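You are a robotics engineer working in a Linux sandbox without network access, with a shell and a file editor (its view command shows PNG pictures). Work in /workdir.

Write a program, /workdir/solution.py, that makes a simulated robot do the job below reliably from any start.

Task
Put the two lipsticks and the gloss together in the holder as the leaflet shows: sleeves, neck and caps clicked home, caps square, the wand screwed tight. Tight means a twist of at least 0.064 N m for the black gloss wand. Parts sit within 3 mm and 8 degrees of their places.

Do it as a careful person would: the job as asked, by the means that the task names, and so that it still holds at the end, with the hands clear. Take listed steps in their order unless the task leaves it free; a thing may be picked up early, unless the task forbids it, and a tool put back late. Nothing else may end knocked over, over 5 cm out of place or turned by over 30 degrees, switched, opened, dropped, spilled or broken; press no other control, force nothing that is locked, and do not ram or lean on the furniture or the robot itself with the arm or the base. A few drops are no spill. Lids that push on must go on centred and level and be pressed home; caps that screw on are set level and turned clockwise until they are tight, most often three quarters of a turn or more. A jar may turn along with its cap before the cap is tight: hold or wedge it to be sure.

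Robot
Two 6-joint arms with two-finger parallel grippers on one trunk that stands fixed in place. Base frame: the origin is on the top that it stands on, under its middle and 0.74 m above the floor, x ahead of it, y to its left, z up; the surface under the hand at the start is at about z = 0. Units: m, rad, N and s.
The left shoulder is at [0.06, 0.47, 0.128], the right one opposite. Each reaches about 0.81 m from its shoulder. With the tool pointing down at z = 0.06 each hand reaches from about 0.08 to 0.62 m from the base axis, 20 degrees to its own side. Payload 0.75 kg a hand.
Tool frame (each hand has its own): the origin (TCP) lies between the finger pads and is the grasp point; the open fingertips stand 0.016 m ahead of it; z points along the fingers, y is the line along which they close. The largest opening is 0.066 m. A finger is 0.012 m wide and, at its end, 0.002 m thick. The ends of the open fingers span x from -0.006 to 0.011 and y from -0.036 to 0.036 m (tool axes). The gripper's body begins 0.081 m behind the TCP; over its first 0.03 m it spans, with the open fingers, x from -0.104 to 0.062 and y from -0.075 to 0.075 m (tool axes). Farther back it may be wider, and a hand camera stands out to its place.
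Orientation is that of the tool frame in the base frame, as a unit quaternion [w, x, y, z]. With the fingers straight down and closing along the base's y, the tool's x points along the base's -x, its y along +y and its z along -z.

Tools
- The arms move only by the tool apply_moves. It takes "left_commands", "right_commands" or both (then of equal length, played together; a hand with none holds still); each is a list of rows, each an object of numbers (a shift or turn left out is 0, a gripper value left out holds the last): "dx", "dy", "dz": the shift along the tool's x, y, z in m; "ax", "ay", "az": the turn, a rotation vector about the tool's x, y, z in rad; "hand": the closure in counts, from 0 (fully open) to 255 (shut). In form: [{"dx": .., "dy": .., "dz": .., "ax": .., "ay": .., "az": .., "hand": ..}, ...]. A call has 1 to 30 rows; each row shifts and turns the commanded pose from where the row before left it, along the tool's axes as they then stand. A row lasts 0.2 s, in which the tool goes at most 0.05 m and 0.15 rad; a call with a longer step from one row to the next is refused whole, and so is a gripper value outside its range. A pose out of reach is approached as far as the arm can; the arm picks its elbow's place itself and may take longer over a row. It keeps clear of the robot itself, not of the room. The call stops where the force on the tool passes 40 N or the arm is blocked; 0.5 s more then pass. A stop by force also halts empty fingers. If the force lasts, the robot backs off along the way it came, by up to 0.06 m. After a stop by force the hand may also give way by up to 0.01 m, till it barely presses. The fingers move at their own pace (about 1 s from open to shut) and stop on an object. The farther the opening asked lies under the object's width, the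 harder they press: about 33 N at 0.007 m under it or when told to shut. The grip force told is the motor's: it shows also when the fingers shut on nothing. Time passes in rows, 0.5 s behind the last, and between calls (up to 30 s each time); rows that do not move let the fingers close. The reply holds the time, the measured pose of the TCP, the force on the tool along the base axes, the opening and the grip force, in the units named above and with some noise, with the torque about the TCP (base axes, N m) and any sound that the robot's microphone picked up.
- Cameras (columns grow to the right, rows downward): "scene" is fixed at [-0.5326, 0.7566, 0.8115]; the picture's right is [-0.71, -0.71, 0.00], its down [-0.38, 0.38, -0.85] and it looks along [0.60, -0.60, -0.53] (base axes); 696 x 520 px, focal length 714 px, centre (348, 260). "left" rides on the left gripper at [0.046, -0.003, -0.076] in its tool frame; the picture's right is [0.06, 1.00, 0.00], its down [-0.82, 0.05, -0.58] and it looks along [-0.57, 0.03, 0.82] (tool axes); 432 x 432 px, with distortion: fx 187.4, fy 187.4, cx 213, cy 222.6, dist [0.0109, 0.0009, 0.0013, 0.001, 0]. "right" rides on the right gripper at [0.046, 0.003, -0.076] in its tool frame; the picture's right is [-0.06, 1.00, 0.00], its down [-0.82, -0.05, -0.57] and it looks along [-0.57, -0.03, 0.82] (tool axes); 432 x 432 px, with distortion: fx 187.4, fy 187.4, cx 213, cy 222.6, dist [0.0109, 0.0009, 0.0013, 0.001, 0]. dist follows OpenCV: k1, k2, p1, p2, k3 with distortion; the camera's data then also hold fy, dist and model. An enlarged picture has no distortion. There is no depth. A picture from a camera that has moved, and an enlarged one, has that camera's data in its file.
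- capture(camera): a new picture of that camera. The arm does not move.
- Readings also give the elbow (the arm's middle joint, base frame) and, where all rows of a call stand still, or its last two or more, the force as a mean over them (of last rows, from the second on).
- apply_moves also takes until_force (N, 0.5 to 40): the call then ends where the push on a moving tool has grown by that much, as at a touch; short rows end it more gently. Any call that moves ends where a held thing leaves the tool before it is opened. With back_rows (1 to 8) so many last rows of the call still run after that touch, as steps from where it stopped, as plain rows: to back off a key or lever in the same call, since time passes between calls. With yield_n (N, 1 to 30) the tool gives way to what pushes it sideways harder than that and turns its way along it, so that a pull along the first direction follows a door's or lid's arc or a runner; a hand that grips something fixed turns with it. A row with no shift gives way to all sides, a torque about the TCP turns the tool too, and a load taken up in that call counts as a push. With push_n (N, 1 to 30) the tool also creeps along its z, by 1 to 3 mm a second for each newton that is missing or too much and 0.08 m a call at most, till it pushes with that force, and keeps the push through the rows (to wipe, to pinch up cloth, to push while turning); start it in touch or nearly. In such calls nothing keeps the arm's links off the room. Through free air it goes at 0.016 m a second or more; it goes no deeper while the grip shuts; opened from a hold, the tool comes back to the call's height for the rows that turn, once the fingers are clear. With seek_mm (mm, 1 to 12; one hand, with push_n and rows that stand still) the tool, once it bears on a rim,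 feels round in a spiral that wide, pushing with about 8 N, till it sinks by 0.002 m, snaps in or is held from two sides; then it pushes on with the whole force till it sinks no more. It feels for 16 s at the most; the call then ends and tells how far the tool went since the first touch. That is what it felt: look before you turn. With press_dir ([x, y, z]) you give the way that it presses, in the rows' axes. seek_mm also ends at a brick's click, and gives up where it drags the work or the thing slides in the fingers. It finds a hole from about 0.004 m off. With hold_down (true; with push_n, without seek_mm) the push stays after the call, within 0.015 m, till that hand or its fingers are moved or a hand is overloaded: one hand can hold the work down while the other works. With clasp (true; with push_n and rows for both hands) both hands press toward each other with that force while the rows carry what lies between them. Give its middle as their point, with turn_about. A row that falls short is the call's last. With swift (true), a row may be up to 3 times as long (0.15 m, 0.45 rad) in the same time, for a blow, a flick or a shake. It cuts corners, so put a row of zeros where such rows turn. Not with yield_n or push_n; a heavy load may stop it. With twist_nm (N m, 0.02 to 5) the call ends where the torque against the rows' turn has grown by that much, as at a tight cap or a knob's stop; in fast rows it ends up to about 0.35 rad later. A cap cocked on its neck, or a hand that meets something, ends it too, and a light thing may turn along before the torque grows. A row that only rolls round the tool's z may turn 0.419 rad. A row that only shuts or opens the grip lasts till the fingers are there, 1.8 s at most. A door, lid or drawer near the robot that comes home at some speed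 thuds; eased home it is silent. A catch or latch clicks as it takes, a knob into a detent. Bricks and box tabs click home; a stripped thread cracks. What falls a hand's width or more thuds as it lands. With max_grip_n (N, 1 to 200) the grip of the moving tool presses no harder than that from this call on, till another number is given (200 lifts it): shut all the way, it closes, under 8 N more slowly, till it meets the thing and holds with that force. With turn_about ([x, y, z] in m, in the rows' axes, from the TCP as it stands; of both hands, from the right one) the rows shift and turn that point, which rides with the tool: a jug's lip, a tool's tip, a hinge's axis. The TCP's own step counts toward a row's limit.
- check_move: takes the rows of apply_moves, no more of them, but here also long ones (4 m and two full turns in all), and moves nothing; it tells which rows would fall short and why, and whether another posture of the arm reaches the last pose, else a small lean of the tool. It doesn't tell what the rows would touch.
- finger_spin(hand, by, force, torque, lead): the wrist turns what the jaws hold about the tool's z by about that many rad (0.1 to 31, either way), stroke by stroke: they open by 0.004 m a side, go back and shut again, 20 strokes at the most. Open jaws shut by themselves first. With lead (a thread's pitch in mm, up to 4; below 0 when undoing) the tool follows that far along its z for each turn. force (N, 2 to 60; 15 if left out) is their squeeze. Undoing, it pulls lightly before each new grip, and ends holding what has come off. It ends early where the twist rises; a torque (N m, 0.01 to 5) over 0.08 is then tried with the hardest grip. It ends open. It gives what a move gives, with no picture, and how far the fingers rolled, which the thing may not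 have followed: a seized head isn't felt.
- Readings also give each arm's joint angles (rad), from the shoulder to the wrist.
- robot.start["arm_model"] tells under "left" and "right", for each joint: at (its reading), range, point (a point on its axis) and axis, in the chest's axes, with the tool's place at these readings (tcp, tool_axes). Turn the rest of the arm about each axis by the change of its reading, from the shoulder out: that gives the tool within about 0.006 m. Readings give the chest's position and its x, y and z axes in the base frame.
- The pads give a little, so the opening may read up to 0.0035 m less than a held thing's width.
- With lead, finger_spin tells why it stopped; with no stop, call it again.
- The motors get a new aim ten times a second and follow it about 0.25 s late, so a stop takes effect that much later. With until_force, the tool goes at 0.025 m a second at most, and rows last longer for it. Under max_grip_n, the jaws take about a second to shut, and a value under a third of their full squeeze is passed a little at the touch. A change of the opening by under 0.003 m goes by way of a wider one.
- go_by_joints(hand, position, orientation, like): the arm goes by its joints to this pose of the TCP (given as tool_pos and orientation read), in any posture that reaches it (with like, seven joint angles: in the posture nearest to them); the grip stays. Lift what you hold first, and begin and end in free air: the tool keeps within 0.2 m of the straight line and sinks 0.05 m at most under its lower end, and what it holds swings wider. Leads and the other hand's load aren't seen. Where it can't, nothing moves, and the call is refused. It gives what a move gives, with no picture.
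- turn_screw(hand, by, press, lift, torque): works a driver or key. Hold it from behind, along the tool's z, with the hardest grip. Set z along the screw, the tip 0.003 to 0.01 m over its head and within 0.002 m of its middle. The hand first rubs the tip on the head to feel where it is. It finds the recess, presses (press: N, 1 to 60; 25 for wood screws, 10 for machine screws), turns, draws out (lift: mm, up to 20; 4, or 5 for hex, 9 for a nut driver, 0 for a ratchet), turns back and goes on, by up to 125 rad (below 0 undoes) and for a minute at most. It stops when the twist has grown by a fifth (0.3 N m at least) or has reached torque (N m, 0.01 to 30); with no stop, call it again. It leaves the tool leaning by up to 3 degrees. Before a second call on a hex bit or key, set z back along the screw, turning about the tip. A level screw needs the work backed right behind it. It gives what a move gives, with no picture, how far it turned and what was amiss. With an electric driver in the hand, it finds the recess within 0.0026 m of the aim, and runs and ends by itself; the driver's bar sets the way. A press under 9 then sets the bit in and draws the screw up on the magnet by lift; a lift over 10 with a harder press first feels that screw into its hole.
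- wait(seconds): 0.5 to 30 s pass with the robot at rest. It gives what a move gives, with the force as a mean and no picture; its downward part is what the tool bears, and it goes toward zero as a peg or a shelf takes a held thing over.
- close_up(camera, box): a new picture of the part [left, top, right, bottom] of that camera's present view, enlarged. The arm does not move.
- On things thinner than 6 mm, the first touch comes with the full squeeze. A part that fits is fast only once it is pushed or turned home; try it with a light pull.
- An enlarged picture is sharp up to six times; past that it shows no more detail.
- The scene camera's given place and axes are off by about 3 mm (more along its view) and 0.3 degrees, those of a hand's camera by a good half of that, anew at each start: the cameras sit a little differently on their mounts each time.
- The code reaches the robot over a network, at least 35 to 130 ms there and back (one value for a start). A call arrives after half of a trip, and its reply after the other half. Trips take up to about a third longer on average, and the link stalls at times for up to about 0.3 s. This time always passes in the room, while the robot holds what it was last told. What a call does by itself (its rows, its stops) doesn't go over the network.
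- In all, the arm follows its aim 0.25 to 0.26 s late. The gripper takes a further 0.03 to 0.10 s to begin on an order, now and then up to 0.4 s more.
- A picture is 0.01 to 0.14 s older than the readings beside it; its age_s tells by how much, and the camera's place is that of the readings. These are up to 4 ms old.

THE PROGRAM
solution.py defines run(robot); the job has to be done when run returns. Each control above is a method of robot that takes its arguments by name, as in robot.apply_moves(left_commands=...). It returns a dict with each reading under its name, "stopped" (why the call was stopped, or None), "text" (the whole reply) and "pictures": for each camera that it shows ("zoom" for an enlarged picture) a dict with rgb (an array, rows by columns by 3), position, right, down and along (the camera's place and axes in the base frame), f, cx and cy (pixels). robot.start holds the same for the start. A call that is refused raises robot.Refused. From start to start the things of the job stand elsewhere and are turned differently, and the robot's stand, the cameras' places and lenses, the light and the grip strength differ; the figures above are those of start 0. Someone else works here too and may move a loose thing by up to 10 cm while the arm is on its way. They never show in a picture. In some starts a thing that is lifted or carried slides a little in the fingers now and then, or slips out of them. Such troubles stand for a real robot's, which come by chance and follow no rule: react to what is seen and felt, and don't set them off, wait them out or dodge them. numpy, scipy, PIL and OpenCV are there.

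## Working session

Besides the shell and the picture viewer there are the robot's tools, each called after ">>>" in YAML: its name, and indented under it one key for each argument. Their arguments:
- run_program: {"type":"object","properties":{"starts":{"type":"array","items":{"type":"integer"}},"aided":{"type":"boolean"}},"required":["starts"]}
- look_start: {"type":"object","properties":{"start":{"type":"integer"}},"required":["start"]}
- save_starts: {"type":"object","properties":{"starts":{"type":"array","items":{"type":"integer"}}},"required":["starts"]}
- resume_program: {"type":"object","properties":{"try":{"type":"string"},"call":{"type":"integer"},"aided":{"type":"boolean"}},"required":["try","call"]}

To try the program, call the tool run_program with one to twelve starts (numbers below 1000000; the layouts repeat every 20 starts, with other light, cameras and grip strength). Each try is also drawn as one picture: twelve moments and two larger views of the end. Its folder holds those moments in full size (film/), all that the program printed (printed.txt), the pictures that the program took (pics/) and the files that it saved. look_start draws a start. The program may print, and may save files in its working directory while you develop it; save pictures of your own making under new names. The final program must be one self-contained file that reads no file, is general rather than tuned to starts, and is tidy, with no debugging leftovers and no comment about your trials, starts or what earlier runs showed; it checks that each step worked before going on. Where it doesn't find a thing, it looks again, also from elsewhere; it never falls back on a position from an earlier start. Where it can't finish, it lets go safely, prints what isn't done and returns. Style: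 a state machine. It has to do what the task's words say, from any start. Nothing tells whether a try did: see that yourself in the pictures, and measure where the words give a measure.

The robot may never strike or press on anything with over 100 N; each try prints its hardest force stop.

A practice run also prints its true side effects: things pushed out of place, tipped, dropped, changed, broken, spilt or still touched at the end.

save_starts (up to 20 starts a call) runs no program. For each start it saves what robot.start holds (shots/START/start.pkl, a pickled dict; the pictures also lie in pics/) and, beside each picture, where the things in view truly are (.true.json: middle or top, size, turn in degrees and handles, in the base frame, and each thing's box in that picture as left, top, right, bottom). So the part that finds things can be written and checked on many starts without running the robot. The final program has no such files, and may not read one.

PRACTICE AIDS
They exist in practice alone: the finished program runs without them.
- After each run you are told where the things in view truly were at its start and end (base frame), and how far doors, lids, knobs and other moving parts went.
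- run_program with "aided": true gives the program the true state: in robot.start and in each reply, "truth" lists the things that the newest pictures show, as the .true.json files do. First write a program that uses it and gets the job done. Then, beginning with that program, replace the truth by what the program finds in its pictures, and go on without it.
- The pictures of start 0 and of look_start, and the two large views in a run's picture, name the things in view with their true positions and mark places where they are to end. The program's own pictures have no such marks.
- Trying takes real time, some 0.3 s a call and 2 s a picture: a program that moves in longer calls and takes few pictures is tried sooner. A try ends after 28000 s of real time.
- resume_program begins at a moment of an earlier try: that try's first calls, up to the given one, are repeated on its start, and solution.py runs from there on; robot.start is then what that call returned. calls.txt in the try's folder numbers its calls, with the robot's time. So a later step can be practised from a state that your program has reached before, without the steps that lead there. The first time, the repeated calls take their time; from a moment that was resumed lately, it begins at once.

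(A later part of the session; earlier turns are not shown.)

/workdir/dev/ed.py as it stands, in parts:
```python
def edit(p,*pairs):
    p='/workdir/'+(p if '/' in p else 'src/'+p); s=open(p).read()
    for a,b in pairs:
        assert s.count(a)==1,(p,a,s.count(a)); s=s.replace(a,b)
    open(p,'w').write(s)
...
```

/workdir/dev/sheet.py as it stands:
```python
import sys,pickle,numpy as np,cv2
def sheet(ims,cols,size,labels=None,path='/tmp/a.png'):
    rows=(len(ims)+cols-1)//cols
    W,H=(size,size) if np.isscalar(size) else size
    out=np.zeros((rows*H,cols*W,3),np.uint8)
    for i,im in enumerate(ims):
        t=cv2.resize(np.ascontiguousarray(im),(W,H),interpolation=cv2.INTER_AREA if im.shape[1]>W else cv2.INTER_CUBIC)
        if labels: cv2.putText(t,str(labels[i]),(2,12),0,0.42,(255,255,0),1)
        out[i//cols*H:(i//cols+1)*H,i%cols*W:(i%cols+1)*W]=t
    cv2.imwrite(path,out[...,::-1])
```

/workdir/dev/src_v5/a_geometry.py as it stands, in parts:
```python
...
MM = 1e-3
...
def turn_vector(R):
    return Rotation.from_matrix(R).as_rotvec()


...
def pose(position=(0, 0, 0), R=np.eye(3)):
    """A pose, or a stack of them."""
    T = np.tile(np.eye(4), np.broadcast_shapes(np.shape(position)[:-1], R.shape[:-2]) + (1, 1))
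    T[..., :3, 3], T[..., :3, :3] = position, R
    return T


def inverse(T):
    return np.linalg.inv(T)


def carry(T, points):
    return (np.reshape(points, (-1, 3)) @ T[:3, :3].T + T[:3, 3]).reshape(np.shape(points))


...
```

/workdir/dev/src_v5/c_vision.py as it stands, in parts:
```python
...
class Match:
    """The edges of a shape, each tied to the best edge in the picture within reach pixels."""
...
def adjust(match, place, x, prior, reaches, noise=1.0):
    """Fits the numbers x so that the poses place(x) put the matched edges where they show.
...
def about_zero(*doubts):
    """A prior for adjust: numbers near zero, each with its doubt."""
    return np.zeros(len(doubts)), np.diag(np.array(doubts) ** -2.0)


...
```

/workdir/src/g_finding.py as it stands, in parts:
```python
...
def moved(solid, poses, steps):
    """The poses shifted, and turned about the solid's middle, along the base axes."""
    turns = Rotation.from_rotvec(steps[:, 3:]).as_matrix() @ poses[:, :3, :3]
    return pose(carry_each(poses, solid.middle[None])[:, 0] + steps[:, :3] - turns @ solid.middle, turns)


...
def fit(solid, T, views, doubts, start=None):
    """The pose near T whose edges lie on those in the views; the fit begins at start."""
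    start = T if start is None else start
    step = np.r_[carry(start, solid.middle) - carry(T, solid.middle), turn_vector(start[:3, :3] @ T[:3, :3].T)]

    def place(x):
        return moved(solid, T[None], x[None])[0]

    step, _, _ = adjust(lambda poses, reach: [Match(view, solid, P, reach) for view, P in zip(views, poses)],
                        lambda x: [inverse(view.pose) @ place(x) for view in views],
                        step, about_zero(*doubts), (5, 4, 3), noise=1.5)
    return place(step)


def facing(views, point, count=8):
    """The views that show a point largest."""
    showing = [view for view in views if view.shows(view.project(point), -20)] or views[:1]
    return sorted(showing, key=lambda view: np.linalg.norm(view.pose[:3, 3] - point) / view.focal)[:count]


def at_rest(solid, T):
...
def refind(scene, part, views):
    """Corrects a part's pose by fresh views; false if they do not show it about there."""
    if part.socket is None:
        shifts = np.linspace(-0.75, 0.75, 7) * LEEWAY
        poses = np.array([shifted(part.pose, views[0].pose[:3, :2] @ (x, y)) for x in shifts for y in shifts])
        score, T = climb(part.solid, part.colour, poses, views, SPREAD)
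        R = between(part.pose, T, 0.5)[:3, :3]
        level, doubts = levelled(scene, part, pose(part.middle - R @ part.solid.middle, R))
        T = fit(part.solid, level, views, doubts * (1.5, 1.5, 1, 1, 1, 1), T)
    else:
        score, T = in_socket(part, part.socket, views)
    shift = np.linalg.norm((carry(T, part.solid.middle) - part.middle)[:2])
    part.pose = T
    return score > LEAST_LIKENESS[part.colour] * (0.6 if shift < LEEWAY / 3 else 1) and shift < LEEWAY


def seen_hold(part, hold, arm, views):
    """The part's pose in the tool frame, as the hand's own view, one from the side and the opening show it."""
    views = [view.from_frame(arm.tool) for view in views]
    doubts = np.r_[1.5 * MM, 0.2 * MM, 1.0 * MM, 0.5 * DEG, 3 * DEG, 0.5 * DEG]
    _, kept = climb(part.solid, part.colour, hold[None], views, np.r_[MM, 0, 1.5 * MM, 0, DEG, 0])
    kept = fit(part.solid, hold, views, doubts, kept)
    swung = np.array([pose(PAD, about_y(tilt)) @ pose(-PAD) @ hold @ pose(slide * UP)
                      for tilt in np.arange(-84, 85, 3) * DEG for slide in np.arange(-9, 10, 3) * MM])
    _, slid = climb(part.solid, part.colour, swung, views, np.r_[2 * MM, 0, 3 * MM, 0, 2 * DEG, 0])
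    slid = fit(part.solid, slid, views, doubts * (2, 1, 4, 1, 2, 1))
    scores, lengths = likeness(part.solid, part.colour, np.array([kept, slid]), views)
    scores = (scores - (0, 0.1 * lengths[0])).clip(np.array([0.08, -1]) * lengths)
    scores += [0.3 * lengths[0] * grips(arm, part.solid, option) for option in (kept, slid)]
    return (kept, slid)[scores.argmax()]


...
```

```bash
cd /workdir; cp -r src dev/src_v6; cat dev/ed.py; cd dev; python3 - <<'E'
from ed import *
edit('g_finding.py',
('''    """The pose near T whose edges lie on those in the views; the fit begins at start."""
    start = T if start is None else start
    step = np.r_[carry(start, solid.middle) - carry(T, solid.middle), turn_vector(start[:3, :3] @ T[:3, :3].T)]

    def place(x):
        return moved(solid, T[None], x[None])[0]

    step, _, _ = adjust(lambda poses, reach: [Match(view, solid, P, reach) for view, P in zip(views, poses)],
                        lambda x: [inverse(view.pose) @ place(x) for view in views],
                        step, about_zero(*doubts), (5, 4, 3), noise=1.5)
    return place(step)
''','''    """The pose near T whose edges lie on those in the views; the fit begins at start.

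    Blur and rounded edges make a solid seem a little larger or smaller, so its swell is fitted too.
    """
    start = T if start is None else start
    step = np.r_[carry(start, solid.middle) - carry(T, solid.middle), turn_vector(start[:3, :3] @ T[:3, :3].T), 0]

    def place(x):
        return moved(solid, T[None], x[None, :6])[0]

    def seen(x):
        swell = x[6] / np.array([solid.width, solid.width, solid.length])
        swollen = place(x) @ pose(-solid.middle * swell, np.diag(1 + swell))
        return [inverse(view.pose) @ swollen for view in views]

    step, _, _ = adjust(lambda poses, reach: [Match(view, solid, P, reach) for view, P in zip(views, poses)],
                        seen, step, about_zero(*doubts, 0.6 * MM), (5, 4, 3), noise=1.5)
    return place(step)
'''),
('''doubts * (1.5, 1.5, 1, 1, 1, 1), T)''','''np.r_[[2 * MM] * 3, doubts[3:]], T)'''),
('''(scores - (0, 0.1 * lengths[0]))''','''(scores - (0, 3 + 0.1 * lengths[0]))'''))
E
cd ..; ./mk.sh dev/trace.py; cat dev/tri.sh; cat dev/notes.py; cat dev/trace.py
```

```text
def edit(p,*pairs):
    p='/workdir/'+(p if '/' in p else 'src/'+p); s=open(p).read()
    for a,b in pairs:
        assert s.count(a)==1,(p,a,s.count(a)); s=s.replace(a,b)
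    open(p,'w').write(s)
def between(p,a,b,new):
    p='/workdir/'+(p if '/' in p else 'src/'+p); s=open(p).read()
    i=s.index(a); j=s.index(b,i); open(p,'w').write(s[:i]+new+s[j:])
2306 solution.py
#!/bin/bash
for r in /workdir/runs/$1_*; do echo "== ${r##*/}"; grep -E "^END|stopped: s|<<<|recover|withdraw|lift_off|\] survey|\] inspect|calls|seek|False|pop|set_down|Trace" $r/trace.txt | grep -v "^END.*\[ *-\?[01]\.[0-9]* *-\?[01]\.[0-9]* *-\?[01]\.[0-9]* *\] [01] " | grep -v -E "torque grew|it sank and bears|twist_nm|\[[0-9] t[0-9]*\] survey" | sed -E 's/\["(left|right) joints[^"]*", //; s/the (left|right) tool went since the first touch/went/' | cut -c1-170; done
import pickle,sys,glob,re,collections
import numpy as np
pats=sys.argv[1:]
Q=[]
for p in pats:
  for f in sorted(glob.glob(f'runs/{p}*/calls.pkl')):
    try: d=pickle.load(open(f,'rb'))
    except Exception as e: print(f,e); continue
    for i,(n,kw,r) in enumerate(d['calls']):
        if isinstance(r,str): print(f,i+1,'REFUSED',r[:150]); continue
        side='left' if 'left_commands' in kw else 'right'
        if side+'_joint angles' in r: Q.append(r[side+'_joint angles'])
        for l in r['text'].split('\n'):
            if l.startswith(('left','right','chest','truth','time_s','heard','stops so far','the right tool went','the left tool went')) and 'reach' not in l or 'times; it has' in l or 'it sank' in l or 'torque grew' in l or not l.strip(): continue
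            print(f.split('/')[1],i+1,l[:260], r.get(side+'_joint angles'), r.get(side+'_tool_pos'))
Q=np.array(Q); print(Q.min(0),Q.max(0))


# ---- dev harness
import pickle, time, traceback, sys
np.set_printoptions(precision=1, suppress=True, linewidth=220)
CALL_LIMIT, TIME_LIMIT = 900, 1400
class Abort(Exception): pass
class Tap:
    def __init__(s, robot):
        s.robot, s.start, s.Refused, s.calls, s.truth, s.fresh = robot, robot.start, robot.Refused, [], {}, set()
        s.note(robot.start); s.t = 0
    def note(s, r):
        if r.get("truth"):
            s.fresh = {t["name"] for t in r["truth"]}
            for t in r["truth"]: s.truth[t["name"]] = t
    def __getattr__(s, name):
        def call(**kw):
            if len(s.calls) > CALL_LIMIT or s.t > TIME_LIMIT: raise Abort()
            try: r = getattr(s.robot, name)(**kw)
            except s.Refused as e:
                s.calls.append((name, kw, str(e))); log("   REFUSED", name, e); raise
            s.note(r); s.t = r.get("time_s", s.t)
            s.calls.append((name, kw, dict(r, pictures={k: dict(p, rgb=None) for k, p in (r.get("pictures") or {}).items()})))
            if r.get("stopped") or r.get("heard"): log("   #%d" % len(s.calls), name, "stopped:", r.get("stopped"), "heard:", r.get("heard"))
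            return r
        return call
LOGF = []
def log(*a):
    if not LOGF: LOGF.append(open("trace.txt", "w"))
    print(*a, file=LOGF[0], flush=True)
def truth_of(job, part):
    tap = job.robot
    ts = [t for n, t in tap.truth.items() if all(w in n for w in part.name.split())]
    b = tap.truth.get("green work board")
    if not ts or not b: return None
    M = job.calibration.board @ inverse(flat_pose(*b["centre"][:2], (b["yaw"] + 90) * DEG))
    return dict(ts[0], centre=carry(M, ts[0]["centre"]), fresh=ts[0]["name"] in tap.fresh)
def versus(job, part, T):
    if T is None: s = "NONE"
    else:
        c = carry(T, part.solid.length / 2 * UP); s = f"{c / MM} tilt {np.arccos(np.clip(T[2, 2], -1, 1)) / DEG:.0f}"
    t = truth_of(job, part)
    if t:
        s += f" | true tilt {t['tilt']}" + ("" if t["fresh"] else " (old)")
        if T is None: s += f" at {t['centre'] / MM}"
        else:
            d = (c - t["centre"]) / MM; s += f" err {d}" + (" <<<" if np.linalg.norm(d) > 2.5 and t["fresh"] else "")
            if part.solid.square and t["tilt"] < 10: s += f" yaw err {wrapped(np.arctan2(T[1, 0], T[0, 0]) - t['yaw'] * DEG, np.pi / 2) / DEG:.0f} true {wrapped(t['yaw'], 90)}"
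    return s
def descr(m):
    if m is None or m.arm is None: return "NO MOVE"
    R = m.tool[:3, :3]; hd = np.arctan2(-R[0, 1], R[1, 1]); tilt = np.arcsin(np.clip(R[:, 2] @ about_z(hd)[:, 0], -1, 1))
    return f"{m.arm.name} c{m.cost:.1f} pad {carry(m.tool, PAD) / MM} hd {hd / DEG:.0f} tilt {tilt / DEG:.0f} roll {np.arcsin(R[2, 1]) / DEG:.0f} op {m.opening / MM:.0f}"
def hdiff(a, b): return f"d{(a[:3, 3] - b[:3, 3]) / MM} r{turn_vector(a[:3, :3] @ b[:3, :3].T) / DEG}"
JOB = []; LAST = {}; MARGIN = {}
def reply(): return [c[2] for c in JOB[0].robot.calls[-5:] if isinstance(c[2], dict) and "left_ft_force" in c[2]][-1]
def brief(job):
    out = []
    for n in ("gloss wand", "wiper neck"):
        p = [p for p in job.scene.parts if p.name == n][0]; t = truth_of(job, p)
        if t: out.append(f"{n[-4:]} {(t['centre'] - carry(job.scene.seat(p), p.solid.length / 2 * UP)) / MM} t{t['tilt']} y{t['yaw']}"); LAST[n] = t["yaw"]
    return " ".join(out) + (" diff %d" % ((LAST["gloss wand"] - LAST["wiper neck"]) % 360) if len(out) == 2 and None not in (LAST["gloss wand"], LAST["wiper neck"]) else "")
SNAPS = []
def snapshot(job, state):
    cal, m = job.calibration, job.move
    return dict(call=len(job.robot.calls), state=state, x=cal.x.copy(), P=cal.covariance.copy(), greens={k: [np.median(g, 0)] * 50 if g else [] for k, g in cal.greens.items()},
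                leaflet=job.scene.leaflet, clutter=job.scene.clutter, parts={p.name: (p.pose, p.rival, p.socket, p.certainty) for p in job.scene.parts}, todo=[p.name for p in job.todo],
                arms={a.name: (a.q.copy(), a.aim.copy(), a.trim.copy(), a.opening, list(a.failures)) for a in job.arms}, arm=job.arm.name,
                move=(m.cost, m.arm and m.arm.name, None if m.tool is None else m.tool.copy(), m.opening, m.rise), sounds=list(job.sounds), board=job.robot.truth.get("green work board"),
                plain={k: v for k, v in vars(job).items() if v is None or isinstance(v, (int, float, np.ndarray))}, visits={k.__name__: v for k, v in job.visits.items()})
def restore(job, S):
    cal = job.calibration; cal.x, cal.covariance, cal.greens = S["x"], S["P"], S["greens"]; job.scene.leaflet, job.scene.clutter = S["leaflet"], (S["clutter"][0], S["clutter"][1].astype(float))
    for p in job.scene.parts: p.pose, p.rival, p.socket, p.certainty = (*S["parts"][p.name], 0)[:4]
    job.todo = [p for p in job.scene.parts if p.name in S["todo"]]; arms = {a.name: a for a in job.arms}
    for a in job.arms: a.q, a.aim, a.trim, a.opening, a.failures = S["arms"][a.name]
    job.arm = arms[S["arm"]]; job.move = Move(S["move"][0], arms.get(S["move"][1]), *S["move"][2:]); job.sounds[:] = S["sounds"]; vars(job).update(S["plain"])
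    if S["board"]: job.robot.truth["green work board"] = S["board"]
    return getattr(job, S["state"])
BLOB = None
def wrap_state(name):
    f = getattr(Job, name)
    def g(job):
        part = job.todo[0] if job.todo else None; t0 = time.process_time(); old = job.hold
        log(f"[{len(job.robot.calls)} t{job.robot.t:.0f}] {name} {part.name if part else ''}")
        SNAPS.append(snapshot(job, name))
        nxt = f(job)
        if name == "survey":
            for p in job.todo: log("    ", p.name, versus(job, p, p.pose), "margin %.0f" % MARGIN.get(p.name, 0), "rival" * (p.rival is not None), "socket" * (p.socket is not None))
            log("     leaflet", (inverse(job.calibration.board) @ job.scene.leaflet)[:3, 3] / MM, "board", job.calibration.x[:6] * 1000, "cpu %.0f" % (time.process_time() - t0))
        if name == "choose" and nxt == job.approach: log("     pick", descr(job.move), "cpu %.0f" % (time.process_time() - t0))
        if name == "inspect": log("    ", versus(job, part, part.pose), "margin %.0f" % MARGIN.get(part.name, 0))
        if name == "grasp": log("     width %.1f" % (job.arm.opening / MM))
        if name == "bring" and job.hold is not None:
            log("     to", descr(job.move), "| hold", hdiff(job.hold, old))
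            log("     held", versus(job, part, job.arm.tool @ job.hold))
        if name in ("check", "screw") and part.solid is WAND: log("     thread", brief(job))
        return nxt
    g.__name__ = name
    setattr(Job, name, g)
for _n in "orient survey choose inspect approach grasp bring set_down insert feed press lift_off check screw advance withdraw recover finish".split():
    if hasattr(Job, _n): wrap_state(_n)
DUMPS = []
def pack(v): return dict(png=cv2.imencode(".png", v.rgb)[1], focal=v.focal, centre=v.centre, pose=v.pose.copy(), cast=v.cast, hidden=cv2.imencode(".png", v.hidden)[1], agreement=getattr(v, "agreement", None))
def dump(kind, part, views, **more):
    job = JOB[0]
    DUMPS.append(dict(kind=kind, call=len(job.robot.calls), name=part.name, views=[pack(v) for v in views], truth=truth_of(job, part), x=job.calibration.x.copy(), arm=job.arm.name, opening=job.arm.opening,
                      others={p.name: p.pose for p in job.scene.others(part)}, state=sys._getframe(2).f_code.co_name, **more))
_climb = climb
def climb(*a):
    r = _climb(*a); LAST["score"] = r[0]; return r
_ways = ways_round
def ways_round(scene, part, T, views):
    o, sc = _ways(scene, part, T, views); b = sc.argmax(); same = o[:, :3, 2] @ T[:3, 2] >= 0.7
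    MARGIN[part.name] = sc[b] - sc[o[:, :3, 2] @ o[b, :3, 2] < 0.7].max()
    if sys._getframe(1).f_code.co_name == "reversed_in": log("     this way by %.0f" % (sc[same].max() - sc[~same].max()))
    return o, sc
_refind = refind
def refind(scene, part, views):
    dump("refind", part, views, pose=part.pose, socket=part.socket)
    before = part.middle; ok = _refind(scene, part, views)
    log("     refind", ok, "score %.2f" % LAST["score"], "shift", (part.middle - before) / MM, versus(JOB[0], part, part.pose), "agree", *[np.round(np.array(v.agreement) * 100).astype(int) for v in views])
    return ok
_seen_hold = seen_hold
def seen_hold(part, hold, arm, views):
    dump("hold", part, views, hold=hold, tool=arm.tool)
    return _seen_hold(part, hold, arm, views)
_feel = Arm.feel_for_hole
def feel(arm, way):
    job = JOB[0]; t = job.robot.t; _feel(arm, way)
    log("     seek %+d %.0f s" % (way[2], job.robot.t - t), (arm.tool @ job.hold - job.move.tool @ job.hold)[:3, 3] / MM, [l for l in reply()["text"].split("\n") if not l.startswith(("left_", "right_", "chest", "time_s", "stopped")) and ":" in l and "truth" not in l][:4])
Arm.feel_for_hole = feel
_follow = Arm.follow
def follow(arm, path, learn=True):
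    _follow(arm, path, learn)
    caller = sys._getframe(1); who = caller.f_code.co_name
    if who == "lower":
        job = JOB[0]; goal = job.move.tool
        log("         level %.1f" % (caller.f_locals["level"] / MM), (arm.tool @ job.hold - goal @ job.hold)[:3, 3] / MM, reply()[arm.name + "_ft_force"])
    elif who == "draw_out":
        log("         out %.1f" % (caller.f_locals["level"] / MM), (arm.tool - caller.f_locals["start"])[:3, 3] / MM, reply()[arm.name + "_ft_force"])
    elif who in ("settle", "move", "travel"):
        goal = caller.f_locals["goal"]
        log("       ", who, len(path), (carry(arm.tool, PAD) - carry(goal, PAD)) / MM, turn_vector(arm.tool[:3, :3] @ goal[:3, :3].T) / DEG)
Arm.follow = follow
_press = Arm.press
def press(arm, point, force):
    _press(arm, point, force); job = JOB[0]
    log("         press", (arm.tool @ job.hold - job.move.tool @ job.hold)[:3, 3] / MM, reply()[arm.name + "_ft_force"])
Arm.press = press
_stroke = Job.stroke
def stroke(job, *a, **limit):
    r = _stroke(job, *a, **limit); log("       stroke", job.strokes, a[0], limit, r, (job.arm.tool - job.move.tool)[:3, 3] / MM)
    return r
Job.stroke = stroke
def run(robot):
    tap = Tap(robot)
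    if BLOB:
        import base64, zlib
        B = pickle.loads(zlib.decompress(base64.b64decode(BLOB))); tap.start = B["start"]
    job = Job(tap); JOB.append(job)
    if BLOB: job.orient = lambda: restore(job, B["snap"])
    try: job.run()
    except Abort:
        log("ABORT"); print("abort")
    except Exception:
        log(traceback.format_exc()); print(traceback.format_exc()[-700:])
    for p in job.scene.parts:
        t = truth_of(job, p)
        if t: log("END", p.name, (t["centre"] - carry(job.scene.seat(p), p.solid.length / 2 * UP)) / MM, t["tilt"], t["yaw"])
    log("calls", len(tap.calls), "cpu", time.process_time())
    pickle.dump(DUMPS, open("dumps.pkl", "wb")); pickle.dump(SNAPS, open("snaps.pkl", "wb"))
    if type(robot).__name__ != "Replay": pickle.dump(dict(start=robot.start, calls=tap.calls), open("calls.pkl", "wb"))
```

>>> run_program:
  starts: [515,516,506,503,535,536]
  aided: true

```text
start 515: the program ran to its end; ended at 832 s after 666 calls; force stops 0; side effects: none; picture: runs/050_start515/film.png
truly, at the start (base frame, m): garnet lipstick case middle [0.447, -0.055, 0.011], turned 66.0 degrees; garnet lipstick bullet middle [0.358, -0.302, 0.006], turned 180.0 degrees; petal lipstick case middle [0.384, 0.293, 0.012], turned -156.0 degrees; petal lipstick bullet middle [0.403, -0.142, 0.026], turned 96.0 degrees; coral gloss tube middle [0.265, -0.344, 0.033], turned 113.0 degrees; gold twist sleeve middle [0.15, 0.079, 0.024], turned -138.0 degrees; garnet lipstick cap middle [0.196, 0.054, 0.034], turned -129.0 degrees; silver twist sleeve middle [0.445, 0.076, 0.024], turned -78.0 degrees; petal lipstick cap middle [0.136, 0.219, 0.026], turned -92.0 degrees; white wiper neck middle [0.421, -0.357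, 0.008], turned 129.0 degrees; black gloss wand middle [0.38, -0.225, 0.06], turned 90.0 degrees; steel lipstick holder middle [0.29, -0.01, 0.019], turned -90.0 degrees; green work board middle [0.3, -0.01, 0.035], turned -90.0 degrees; lip set leaflet middle [0.565, -0.01, 0.133], turned -90.0 degrees; white wash cloth middle [0.255, -0.442, 0.019]
truly, at the end (base frame, m): garnet lipstick case middle [0.29, 0.048, 0.03], turned 0.0 degrees; petal lipstick case middle [0.29, -0.01, 0.03], turned -90.0 degrees; petal lipstick bullet middle [0.29, -0.01, 0.07], turned 58.0 degrees; coral gloss tube middle [0.29, -0.068, 0.051], turned 90.0 degrees; garnet lipstick cap middle [0.29, 0.048, 0.068], turned -90.0 degrees; silver twist sleeve middle [0.29, -0.01, 0.048], turned 47.0 degrees; petal lipstick cap middle [0.29, -0.01, 0.068], turned 0.0 degrees; white wiper neck middle [0.201, -0.069, 0.016], turned -43.0 degrees; black gloss wand middle [0.38, -0.225, 0.06], turned 90.0 degrees; white wash cloth middle [0.255, -0.442, 0.019]; lilac tray middle [0.39, -0.705, 0.018], turned -90.0 degrees
Not done: wiper neck, gloss wand.

start 516: the program ran to its end; ended at 776 s after 641 calls; force stops 0; side effects: none; picture: runs/050_start516/film.png
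truly, at the start (base frame, m): garnet lipstick case middle [0.431, -0.124, 0.02], turned -155.0 degrees; garnet lipstick bullet middle [0.195, -0.243, 0.018], turned 131.0 degrees; petal lipstick case middle [0.428, -0.007, 0.02], turned -37.0 degrees; petal lipstick bullet middle [0.363, -0.345, 0.018], turned 95.0 degrees; coral gloss tube middle [0.316, -0.255, 0.041], turned -143.0 degrees; gold twist sleeve middle [0.492, 0.187, 0.024], turned -76.0 degrees; garnet lipstick cap middle [0.247, -0.123, 0.034], turned -136.0 degrees; silver twist sleeve middle [0.493, 0.047, 0.024], turned -100.0 degrees; petal lipstick cap middle [0.12, -0.007, 0.026], turned 169.0 degrees; white wiper neck middle [0.162, 0.044, 0.008], turned -143.0 degrees; black gloss wand middle [0.43, -0.275, 0.06], turned 90.0 degrees; steel lipstick holder middle [0.34, -0.06, 0.019], turned -90.0 degrees; green work board middle [0.35, -0.06, 0.035], turned -90.0 degrees; white wash cloth middle [0.305, -0.492, 0.019]; lip set leaflet middle [0.615, -0.06, 0.133], turned -90.0 degrees
truly, at the end (base frame, m): garnet lipstick case middle [0.34, -0.002, 0.03], turned -90.0 degrees; petal lipstick case middle [0.34, -0.059, 0.03], turned -90.0 degrees; coral gloss tube middle [0.34, -0.117, 0.051], turned -180.0 degrees; garnet lipstick cap middle [0.34, -0.002, 0.068], turned 180.0 degrees; silver twist sleeve middle [0.34, -0.059, 0.048], turned -104.0 degrees; petal lipstick cap middle [0.34, -0.059, 0.068], turned 90.0 degrees; white wiper neck middle [0.251, -0.119, 0.016], turned -107.0 degrees; black gloss wand middle [0.43, -0.275, 0.06], turned 90.0 degrees; white wash cloth middle [0.305, -0.492, 0.019]; lilac tray middle [0.44, -0.755, 0.018], turned -90.0 degrees
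Not done: wiper neck, gloss wand.

start 506: the program ran to its end; ended at 637 s after 511 calls; force stops 0; side effects: none; picture: runs/050_start506/film.png
truly, at the start (base frame, m): garnet lipstick case middle [0.136, 0.241, 0.012], turned 149.0 degrees; garnet lipstick bullet middle [0.221, -0.073, 0.026], turned 6.0 degrees; petal lipstick case middle [0.257, 0.251, 0.02], turned 151.0 degrees; petal lipstick bullet middle [0.201, -0.217, 0.026], turned 14.0 degrees; coral gloss tube middle [0.389, -0.135, 0.041], turned -56.0 degrees; gold twist sleeve middle [0.151, 0.153, 0.024], turned -82.0 degrees; garnet lipstick cap middle [0.381, -0.095, 0.034], turned -62.0 degrees; silver twist sleeve middle [0.194, 0.038, 0.032], turned 160.0 degrees; petal lipstick cap middle [0.108, 0.191, 0.026], turned 15.0 degrees; white wiper neck middle [0.455, -0.216, 0.008], turned 59.0 degrees; black gloss wand middle [0.38, -0.225, 0.06], turned 90.0 degrees; steel lipstick holder middle [0.29, -0.01, 0.019], turned -90.0 degrees; green work board middle [0.3, -0.01, 0.035], turned -90.0 degrees; lip set leaflet middle [0.536, 0.007, 0.133], turned -89.0 degrees; white wash cloth middle [0.255, -0.442, 0.019]
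truly, at the end (base frame, m): garnet lipstick case middle [0.29, 0.048, 0.03], turned 180.0 degrees; garnet lipstick bullet middle [0.29, 0.049, 0.07], turned 12.0 degrees; petal lipstick case middle [0.29, -0.01, 0.03], turned -180.0 degrees; coral gloss tube middle [0.29, -0.068, 0.051], turned -92.0 degrees; garnet lipstick cap middle [0.29, 0.048, 0.068], turned 0.0 degrees; silver twist sleeve middle [0.29, -0.01, 0.048], turned 99.0 degrees; petal lipstick cap middle [0.29, -0.01, 0.068], turned 90.0 degrees; white wiper neck middle [0.29, -0.068, 0.087], turned -177.0 degrees; black gloss wand middle [0.29, -0.068, 0.078], turned -24.0 degrees; white wash cloth middle [0.255, -0.442, 0.019]; lip set leaflet middle [0.536, 0.008, 0.133], turned -89.0 degrees
The set is together.

start 503: the program ran to its end; ended at 746 s after 525 calls; force stops 0; side effects: none; picture: runs/050_start503/film.png
truly, at the start (base frame, m): garnet lipstick case middle [0.167, 0.066, 0.016], turned 151.0 degrees; garnet lipstick bullet middle [0.397, -0.188, 0.026], turned -90.0 degrees; petal lipstick case middle [0.394, -0.012, 0.02], turned 147.0 degrees; petal lipstick bullet middle [0.15, 0.153, 0.006], turned 90.0 degrees; coral gloss tube middle [0.375, -0.316, 0.01], turned -179.0 degrees; gold twist sleeve middle [0.34, 0.214, 0.032], turned 8.0 degrees; garnet lipstick cap middle [0.243, 0.219, 0.034], turned -154.0 degrees; silver twist sleeve middle [0.443, -0.068, 0.024], turned 40.0 degrees; petal lipstick cap middle [0.129, 0.24, 0.026], turned 42.0 degrees; white wiper neck middle [0.206, 0.131, 0.019], turned 92.0 degrees; black gloss wand middle [0.38, -0.225, 0.06], turned 90.0 degrees; steel lipstick holder middle [0.29, -0.01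, 0.019], turned -90.0 degrees; green work board middle [0.3, -0.01, 0.035], turned -90.0 degrees; lip set leaflet middle [0.565, -0.01, 0.133], turned -90.0 degrees; white wash cloth middle [0.255, -0.442, 0.019]
truly, at the end (base frame, m): garnet lipstick case middle [0.29, 0.048, 0.03], turned 180.0 degrees; garnet lipstick bullet middle [0.29, 0.047, 0.07], turned 62.0 degrees; petal lipstick case middle [0.29, -0.01, 0.03], turned 0.0 degrees; coral gloss tube middle [0.29, -0.068, 0.051], turned -2.0 degrees; gold twist sleeve middle [0.29, 0.048, 0.048], turned 36.0 degrees; garnet lipstick cap middle [0.29, 0.048, 0.068], turned -90.0 degrees; silver twist sleeve middle [0.29, -0.01, 0.048], turned -114.0 degrees; petal lipstick cap middle [0.29, -0.01, 0.068], turned 89.0 degrees; white wiper neck middle [0.29, -0.068, 0.087], turned 13.0 degrees; black gloss wand middle [0.29, -0.068, 0.078], turned -34.0 degrees; white wash cloth middle [0.255, -0.442, 0.019]; lilac tray middle [0.39, -0.705, 0.018], turned -90.0 degrees
The set is together.

start 535: the program ran to its end; ended at 934 s after 747 calls; force stops 0; side effects: none; picture: runs/050_start535/film.png
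truly, at the start (base frame, m): garnet lipstick case middle [0.447, -0.055, 0.011], turned 66.0 degrees; garnet lipstick bullet middle [0.358, -0.302, 0.006], turned 180.0 degrees; petal lipstick case middle [0.384, 0.293, 0.012], turned -156.0 degrees; petal lipstick bullet middle [0.403, -0.142, 0.026], turned 96.0 degrees; coral gloss tube middle [0.265, -0.344, 0.033], turned 113.0 degrees; gold twist sleeve middle [0.15, 0.079, 0.024], turned -138.0 degrees; garnet lipstick cap middle [0.196, 0.054, 0.034], turned -129.0 degrees; silver twist sleeve middle [0.445, 0.076, 0.024], turned -78.0 degrees; petal lipstick cap middle [0.136, 0.219, 0.026], turned -92.0 degrees; white wiper neck middle [0.421, -0.357, 0.008], turned 129.0 degrees; black gloss wand middle [0.38, -0.225, 0.06], turned 90.0 degrees; steel lipstick holder middle [0.29, -0.01, 0.019], turned -90.0 degrees; green work board middle [0.3, -0.01, 0.035], turned -90.0 degrees; lip set leaflet middle [0.565, -0.01, 0.133], turned -90.0 degrees; white wash cloth middle [0.255, -0.442, 0.019]
truly, at the end (base frame, m): garnet lipstick case middle [0.291, 0.048, 0.03], turned 0.0 degrees; petal lipstick case middle [0.29, -0.01, 0.03], turned -90.0 degrees; petal lipstick bullet middle [0.291, -0.01, 0.07], turned 67.0 degrees; coral gloss tube middle [0.29, -0.068, 0.051], turned 90.0 degrees; garnet lipstick cap middle [0.291, 0.048, 0.068], turned -90.0 degrees; silver twist sleeve middle [0.29, -0.01, 0.048], turned 47.0 degrees; petal lipstick cap middle [0.29, -0.01, 0.068], turned 0.0 degrees; white wiper neck middle [0.199, -0.067, 0.016], turned -44.0 degrees; black gloss wand middle [0.38, -0.225, 0.06], turned 90.0 degrees; white wash cloth middle [0.255, -0.442, 0.019]; lilac tray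 middle [0.39, -0.705, 0.018], turned -90.0 degrees
Not done: wiper neck, gloss wand.

start 536: the program ran to its end; ended at 727 s after 600 calls; force stops 0; side effects: none; picture: runs/050_start536/film.png
truly, at the start (base frame, m): garnet lipstick case middle [0.431, -0.124, 0.02], turned -155.0 degrees; garnet lipstick bullet middle [0.195, -0.243, 0.018], turned 131.0 degrees; petal lipstick case middle [0.428, -0.007, 0.02], turned -37.0 degrees; petal lipstick bullet middle [0.363, -0.345, 0.018], turned 95.0 degrees; coral gloss tube middle [0.316, -0.255, 0.041], turned -143.0 degrees; gold twist sleeve middle [0.492, 0.187, 0.024], turned -76.0 degrees; garnet lipstick cap middle [0.247, -0.123, 0.034], turned -136.0 degrees; silver twist sleeve middle [0.493, 0.047, 0.024], turned -100.0 degrees; petal lipstick cap middle [0.12, -0.007, 0.026], turned 169.0 degrees; white wiper neck middle [0.162, 0.044, 0.008], turned -143.0 degrees; black gloss wand middle [0.43, -0.275, 0.06], turned 90.0 degrees; white wash cloth middle [0.305, -0.492, 0.019]; steel lipstick holder middle [0.34, -0.06, 0.019], turned -90.0 degrees; green work board middle [0.35, -0.06, 0.035], turned -90.0 degrees
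truly, at the end (base frame, m): garnet lipstick case middle [0.34, -0.002, 0.03], turned -180.0 degrees; petal lipstick case middle [0.34, -0.06, 0.03], turned -90.0 degrees; coral gloss tube middle [0.34, -0.118, 0.051], turned 180.0 degrees; gold twist sleeve middle [0.34, -0.002, 0.048], turned -34.0 degrees; garnet lipstick cap middle [0.34, -0.002, 0.068], turned -180.0 degrees; petal lipstick cap middle [0.34, -0.06, 0.068], turned 90.0 degrees; white wiper neck middle [0.25, -0.12, 0.016], turned -106.0 degrees; black gloss wand middle [0.43, -0.275, 0.06], turned 90.0 degrees; white wash cloth middle [0.305, -0.492, 0.019]; lilac tray middle [0.44, -0.755, 0.018], turned -90.0 degrees; white tray middle [0.125, -0.712, 0.018], turned -90.0 degrees
Not done: wiper neck, gloss wand.
```

```bash
cd /workdir; awk '/choose wiper neck/{f=1} f' runs/050_start515/trace.txt | grep -v -E "^ {6,}(travel|move|settle|level)" | cut -c1-210 | head -90
```

```text
[390 t542] choose wiper neck
     pick right c0.2 pad [ 422.3 -355.1    9. ] hd 7 tilt -10 roll -4 op 30 cpu 0
[390 t542] approach wiper neck
     refind True score 0.55 shift [-1.  -0.6 -0.4] [ 420.3 -355.8    8.4] tilt 105 | true tilt 105 err [-1.4  0.3  0.4] agree [ 0  0 96]
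     this way by 23
[397 t558] grasp wiper neck
     width 15.8
[403 t565] bring wiper neck
     to right c9.9 pad [ 399.3 -109.3   18. ] hd -45 tilt -10 roll -0 op 26 | hold d[-0.2 -0.2  1. ] r[-0.   0.2  0. ]
     held [ 398.3 -109.2   34.6] tilt 105 | true tilt 105 err [0.3 1.1 0.6]
[407 t569] set_down wiper neck
[412 t575] choose wiper neck
     pick right c0.3 pad [ 399.7 -109.9   16.3] hd 135 tilt -0 roll 0 op 30 cpu 0
[412 t575] approach wiper neck
     refind True score 0.47 shift [ 1.4 -1.  -0.8] [ 400.3 -110.1   16. ] tilt 105 | true tilt 105 err [0.2 0.2 0. ] agree [ 0  0 68]
     this way by 41
[418 t586] grasp wiper neck
     width 15.7
[423 t592] bring wiper neck
     to right c13.7 pad [197.2 -70.6  16. ] hd 15 tilt 1 roll -0 op 26 | hold d[-0.9 -0.3 -0.5] r[-0.   1.  -0.1]
     held [199.7 -70.8  33.7] tilt 106 | true tilt 105 err [-0.1 -0.3  0.7]
[428 t600] set_down wiper neck
[433 t606] choose wiper neck
     pick right c0.3 pad [197.9 -70.8  16.2] hd 16 tilt -0 roll -3 op 30 cpu 1
[433 t606] approach wiper neck
     refind True score 0.49 shift [ 0.7  0.3 -0. ] [199.7 -70.1  16.7] tilt 105 | true tilt 105 err [-0.  -0.6  0.7] agree [40  0 77]
     this way by 57
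[438 t610] grasp wiper neck
     width 15.9
[443 t617] bring wiper neck
     to right c17.7 pad [198.5 -70.4  17.1] hd 15 tilt 1 roll -0 op 26 | hold d[ 0.  -0.2  0.3] r[-0.   0.6 -0. ]
     held [198.8 -70.7  34.1] tilt 106 | true tilt 105 err [ 0.1 -0.2  1.1]
[447 t619] set_down wiper neck
[453 t625] choose wiper neck
     pick right c0.3 pad [197.9 -70.8  16.2] hd 16 tilt -0 roll -3 op 30 cpu 1
[453 t625] approach wiper neck
     refind True score 0.48 shift [ 0.2  0.3 -0.2] [199.2 -70.2  16.5] tilt 105 | true tilt 105 err [ 0.4 -0.6  0.5] agree [40  0 98]
     this way by 53
[458 t629] grasp wiper neck
     width 15.9
[461 t634] bring wiper neck
     to right c21.7 pad [197.2 -70.9  16.2] hd 15 tilt 1 roll -0 op 26 | hold d[-0.3 -0.1 -0.4] r[-0.   1.3 -0. ]
     held [198.8 -71.3  35. ] tilt 106 | true tilt 105 err [0.  0.3 0. ]
[465 t636] set_down wiper neck
[470 t642] choose wiper neck
     pick right c0.3 pad [197.8 -70.8  16.2] hd 16 tilt -0 roll -3 op 30 cpu 1
[470 t642] approach wiper neck
     refind True score 0.49 shift [-0.2  0.1 -0.2] [198.7 -70.4  16.5] tilt 105 | true tilt 105 err [0.  0.2 0.5] agree [40  0 98]
     this way by 57
[475 t646] grasp wiper neck
     width 15.7
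[479 t651] bring wiper neck
     to right c25.7 pad [198.7 -70.3  18.2] hd 15 tilt 1 roll -0 op 26 | hold d[ 0.5 -0.3  1.3] r[-0.   1.  -0.1]
     held [198.1 -72.2  33.2] tilt 106 | true tilt 105 err [0.4 0.4 1.2]
[483 t653] set_down wiper neck
[489 t660] choose wiper neck
     pick right c0.2 pad [197.8 -70.9  16.3] hd 15 tilt -0 roll -2 op 30 cpu 1
[489 t660] approach wiper neck
     refind True score 0.49 shift [ 0.2  0.5 -0.2] [199.1 -70.1  16.6] tilt 105 | true tilt 105 err [ 0.4 -0.5  0.6] agree [40  0 98]
     this way by 52
[494 t663] grasp wiper neck
     width 15.8
[501 t671] bring wiper neck
     to right c29.7 pad [198.2 -70.6  16.3] hd 15 tilt 1 roll -0 op 26 | hold d[-0.  -0.1 -0.2] r[-0.   0.9 -0. ]
     held [198.6 -72.2  33.5] tilt 106 | true tilt 105 err [-0.   0.4  0.5]
[505 t673] set_down wiper neck
[515 t683] choose wiper neck
     pick right c0.3 pad [197.8 -70.9  16.2] hd 16 tilt -0 roll -4 op 30 cpu 0
[515 t683] approach wiper neck
     refind True score 0.47 shift [ 0.6 -0.4  0. ] [199.6 -71.   16.7] tilt 105 | true tilt 105 err [-0.1 -0.4  0.7] agree [40  0 98]
     this way by 50
[520 t687] grasp wiper neck
     width 15.8
[524 t692] bring wiper neck
     to right c33.7 pad [197.9 -70.6  18. ] hd 15 tilt 1 roll -0 op 26 | hold d[ 0.1 -0.2  0.7] r[-0.   0.9 -0.1]
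     held [198.9 -70.3  34.2] tilt 106 | true tilt 105 err [0.2 0.3 0.2]
[528 t694] set_down wiper neck
[534 t700] choose wiper neck
     pick right c0.2 pad [197.8 -70.9  16.3] hd 15 tilt -0 roll -1 op 30 cpu 0
[534 t700] approach wiper neck
     refind True score 0.47 shift [ 0.4 -0.5 -0.1] [199.3 -71.1  16.7] tilt 105 | true tilt 105 err [-0.4 -0.5  0.7] agree [ 40   0 100]
     this way by 51
[539 t704] grasp wiper neck
     width 16.3
[542 t709] bring wiper neck
     to right c37.7 pad [197.5 -70.7  16.3] hd 15 tilt 1 roll -0 op 26 | hold d[ 0.  -0.2 -0.6] r[-0.   0.6 -0.1]
     held [199.4 -70.9  36. ] tilt 105 | true tilt 105 err [-0.3  0.7 -0. ]
[546 t711] set_down wiper neck
[551 t717] choose wiper neck
     pick right c0.2 pad [197.8 -70.9  16.3] hd 15 tilt -0 roll 0 op 30 cpu 1
```

```bash
cd /workdir; awk '/choose wiper neck/{f=1} f' runs/050_start506/trace.txt | grep -v -E "^ {6,}(travel|move|settle|level)" | cut -c1-210 | head -40
```

```text
[326 t421] choose wiper neck
     pick right c3.5 pad [ 455.9 -216.    12.1] hd 114 tilt 60 roll -5 op 24 cpu 1
[326 t421] approach wiper neck
     refind True score 0.30 shift [2.3 1.  2.5] [ 458.4 -215.    11.3] tilt 105 | true tilt 105 err [1.7 1.2 3.3] <<< agree [ 0  0 30]
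     this way by -6
[333 t435] grasp wiper neck
     width 16.1
[337 t440] bring wiper neck
     to right c4.9 pad [201.5 -18.5  18.7] hd 135 tilt -45 roll 0 op 26 | hold d[-1.8  0.  -0.9] r[0.  0.5 0. ]
     held [201.  -17.4  36.5] tilt 0 | true tilt 0 err [-0.4 -0.9  0.5]
[341 t446] set_down wiper neck
[347 t452] choose wiper neck
     pick right c0.0 pad [202.3 -19.4  26.5] hd 74 tilt 0 roll -0 op 24 cpu 0
[347 t452] approach wiper neck
     refind True score 0.48 shift [-0.1  0.7  0.2] [202.3 -18.6  19.2] tilt 0 | true tilt 0 err [-0.1 -0.1  0.2] agree [20  0 81]
     this way by -2
[352 t459] grasp wiper neck
     width 11.8
[356 t464] bring wiper neck
     to right c0.0 pad [291.1 -67.9  92.9] hd 10 tilt 2 roll 0 op 20 | hold d[-0.6 -0.1 -0.8] r[ 0.   2.6 -0. ]
     held [293.1 -66.8 108.6] tilt 3 | true tilt 1 err [-0.1  0.  -0.4]
[360 t468] insert wiper neck
   #364 apply_moves stopped: None heard: snap
[364 t472] press wiper neck
[364 t472] check wiper neck
     refind True score 0.46 shift [ 0.4 -0.   0.1] [292.9 -67.8  87.1] tilt 0 | true tilt 0 err [ 0.7 -0.   0.1] agree [ 0 88 86] [67 88  0]
[370 t475] advance wiper neck
[370 t475] choose gloss wand
     pick right c0.0 pad [ 381.1 -224.8   89.1] hd 35 tilt 0 roll -0 op 31 cpu 0
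[370 t475] approach gloss wand
     refind True score 0.55 shift [ 1.2 -0.4  0.7] [ 382.4 -225.2   60.8] tilt 0 | true tilt 0 err [ 0.8 -0.   0.8] agree [15  0 79]
[374 t479] grasp gloss wand
         out 4.5 [-0.1  0.4  3.6] [-0.7, 0.8, -5.6]
         out 9.0 [-0.5  0.3  8.5] [0.7, 1.5, -6.1]
         out 13.5 [ 0.   0.2 12.4] [1.6, 1.2, -7.0]
         out 18.0 [-0.1  0.2 16.9] [-0.9, 0.3, -7.1]
         out 22.5 [-0.   0.2 21.4] [1.3, 0.7, -6.4]
         out 27.0 [-0.3  0.1 26.4] [-0.1, 0.3, -6.8]
         out 31.5 [-0.1  0.3 31.7] [0.7, 0.2, -6.7]
         out 36.0 [ 0.2 -0.5 35.1] [1.7, -0.1, -6.0]
```

```bash
cd /workdir/dev; cat dumps.py | head -40; ls; cat lib.py | head -30
```

```text
from lib import *
def unpack(d):
    P=d['pose']; v=View(dict(rgb=cv2.imdecode(d['png'],1),f=d['focal'],cx=d['centre'][0]+.5,cy=d['centre'][1]+.5,position=P[:3,3],right=P[:3,0],down=P[:3,1],along=P[:3,2]))
    v.cast=d['cast']; v.hidden=cv2.imdecode(d['hidden'],0); v.agreement=d['agreement']; return v
def dumps(run): return pickle.load(open(f'/workdir/runs/{run}/dumps.pkl','rb'))
def part_named(n): return [p for p in leaflet_parts() if p.name==n][0]
def scene_of(d):
    cal=Calibration(); cal.x=d['x']; sc=Scene(cal,leaflet_parts()); sc.leaflet=cal.board@flat_pose(0.2,0,0)
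    for p in sc.parts: p.pose=d['others'].get(p.name)
    return sc,[p for p in sc.parts if p.name==d['name']][0]
an1.py
an2.py
an3.py
an4.py
an5.py
base0.py
base17.py
blob.py
calls.py
data.py
dumps.py
ed.py
env.sh
ex1.py
ex10.py
ex11.py
ex12.py
ex13.py
ex2.py
ex20.py
ex21.py
ex22.py
ex23.py
ex24.py
ex25.py
ex26.py
ex27.py
ex3.py
ex4.py
ex5.py
ex6.py
ex7.py
ex8.py
ex9.py
exp_screw.py
ins.py
j1.py
j2.py
j3.py
j4.py
j5.py
j6.py
lib.py
mkthaw.py
mkways.py
notes.py
plot.py
rect.py
replay.py
sheet.py
src_v1
src_v2
src_v3
src_v4
src_v5
src_v6
strokes.py
t1.py
t10.py
t11.py
t12.py
t13.py
t14.py
t15.py
t16.py
t17.py
t18.py
t19.py
t2.py
t20.py
t21.py
t22.py
t23.py
t24.py
t25.py
t26.py
t27.py
t28.py
t29.py
t3.py
t30.py
t31.py
t32.py
t33.py
t34.py
t35.py
t36.py
t4.py
t40.py
t41.py
t42.py
t43.py
t44.py
t45.py
t46.py
t47.py
t5.py
t6.py
t7.py
t8.py
t9.py
thaw.py
trace.py
tri.sh
vis0.py
xbase.py
import glob,pickle,sys,time
for f in sorted(glob.glob('/workdir/src/[a-z]_*.py')): exec(compile(open(f).read(),f,'exec'))
from sheet import sheet
np.set_printoptions(precision=3,suppress=True,linewidth=200)
class FakeRobot:
    def __init__(s,start): s.start=start
def dots(view,shape,T,im=None,col=(255,255,0),scale=2):
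    if im is None: im=cv2.resize(view.rgb,None,fx=scale,fy=scale,interpolation=cv2.INTER_CUBIC)
    P=shape.edges(inverse(T)[:3,3],False)[0]; Q=carry(T,P)
    for u in view.pixels(Q[Q[:,2]>0.02]):
        if abs(u).max()<2000: cv2.circle(im,tuple(((u+.5)*scale-.5).round().astype(int)),1,col,-1)
    return im
```

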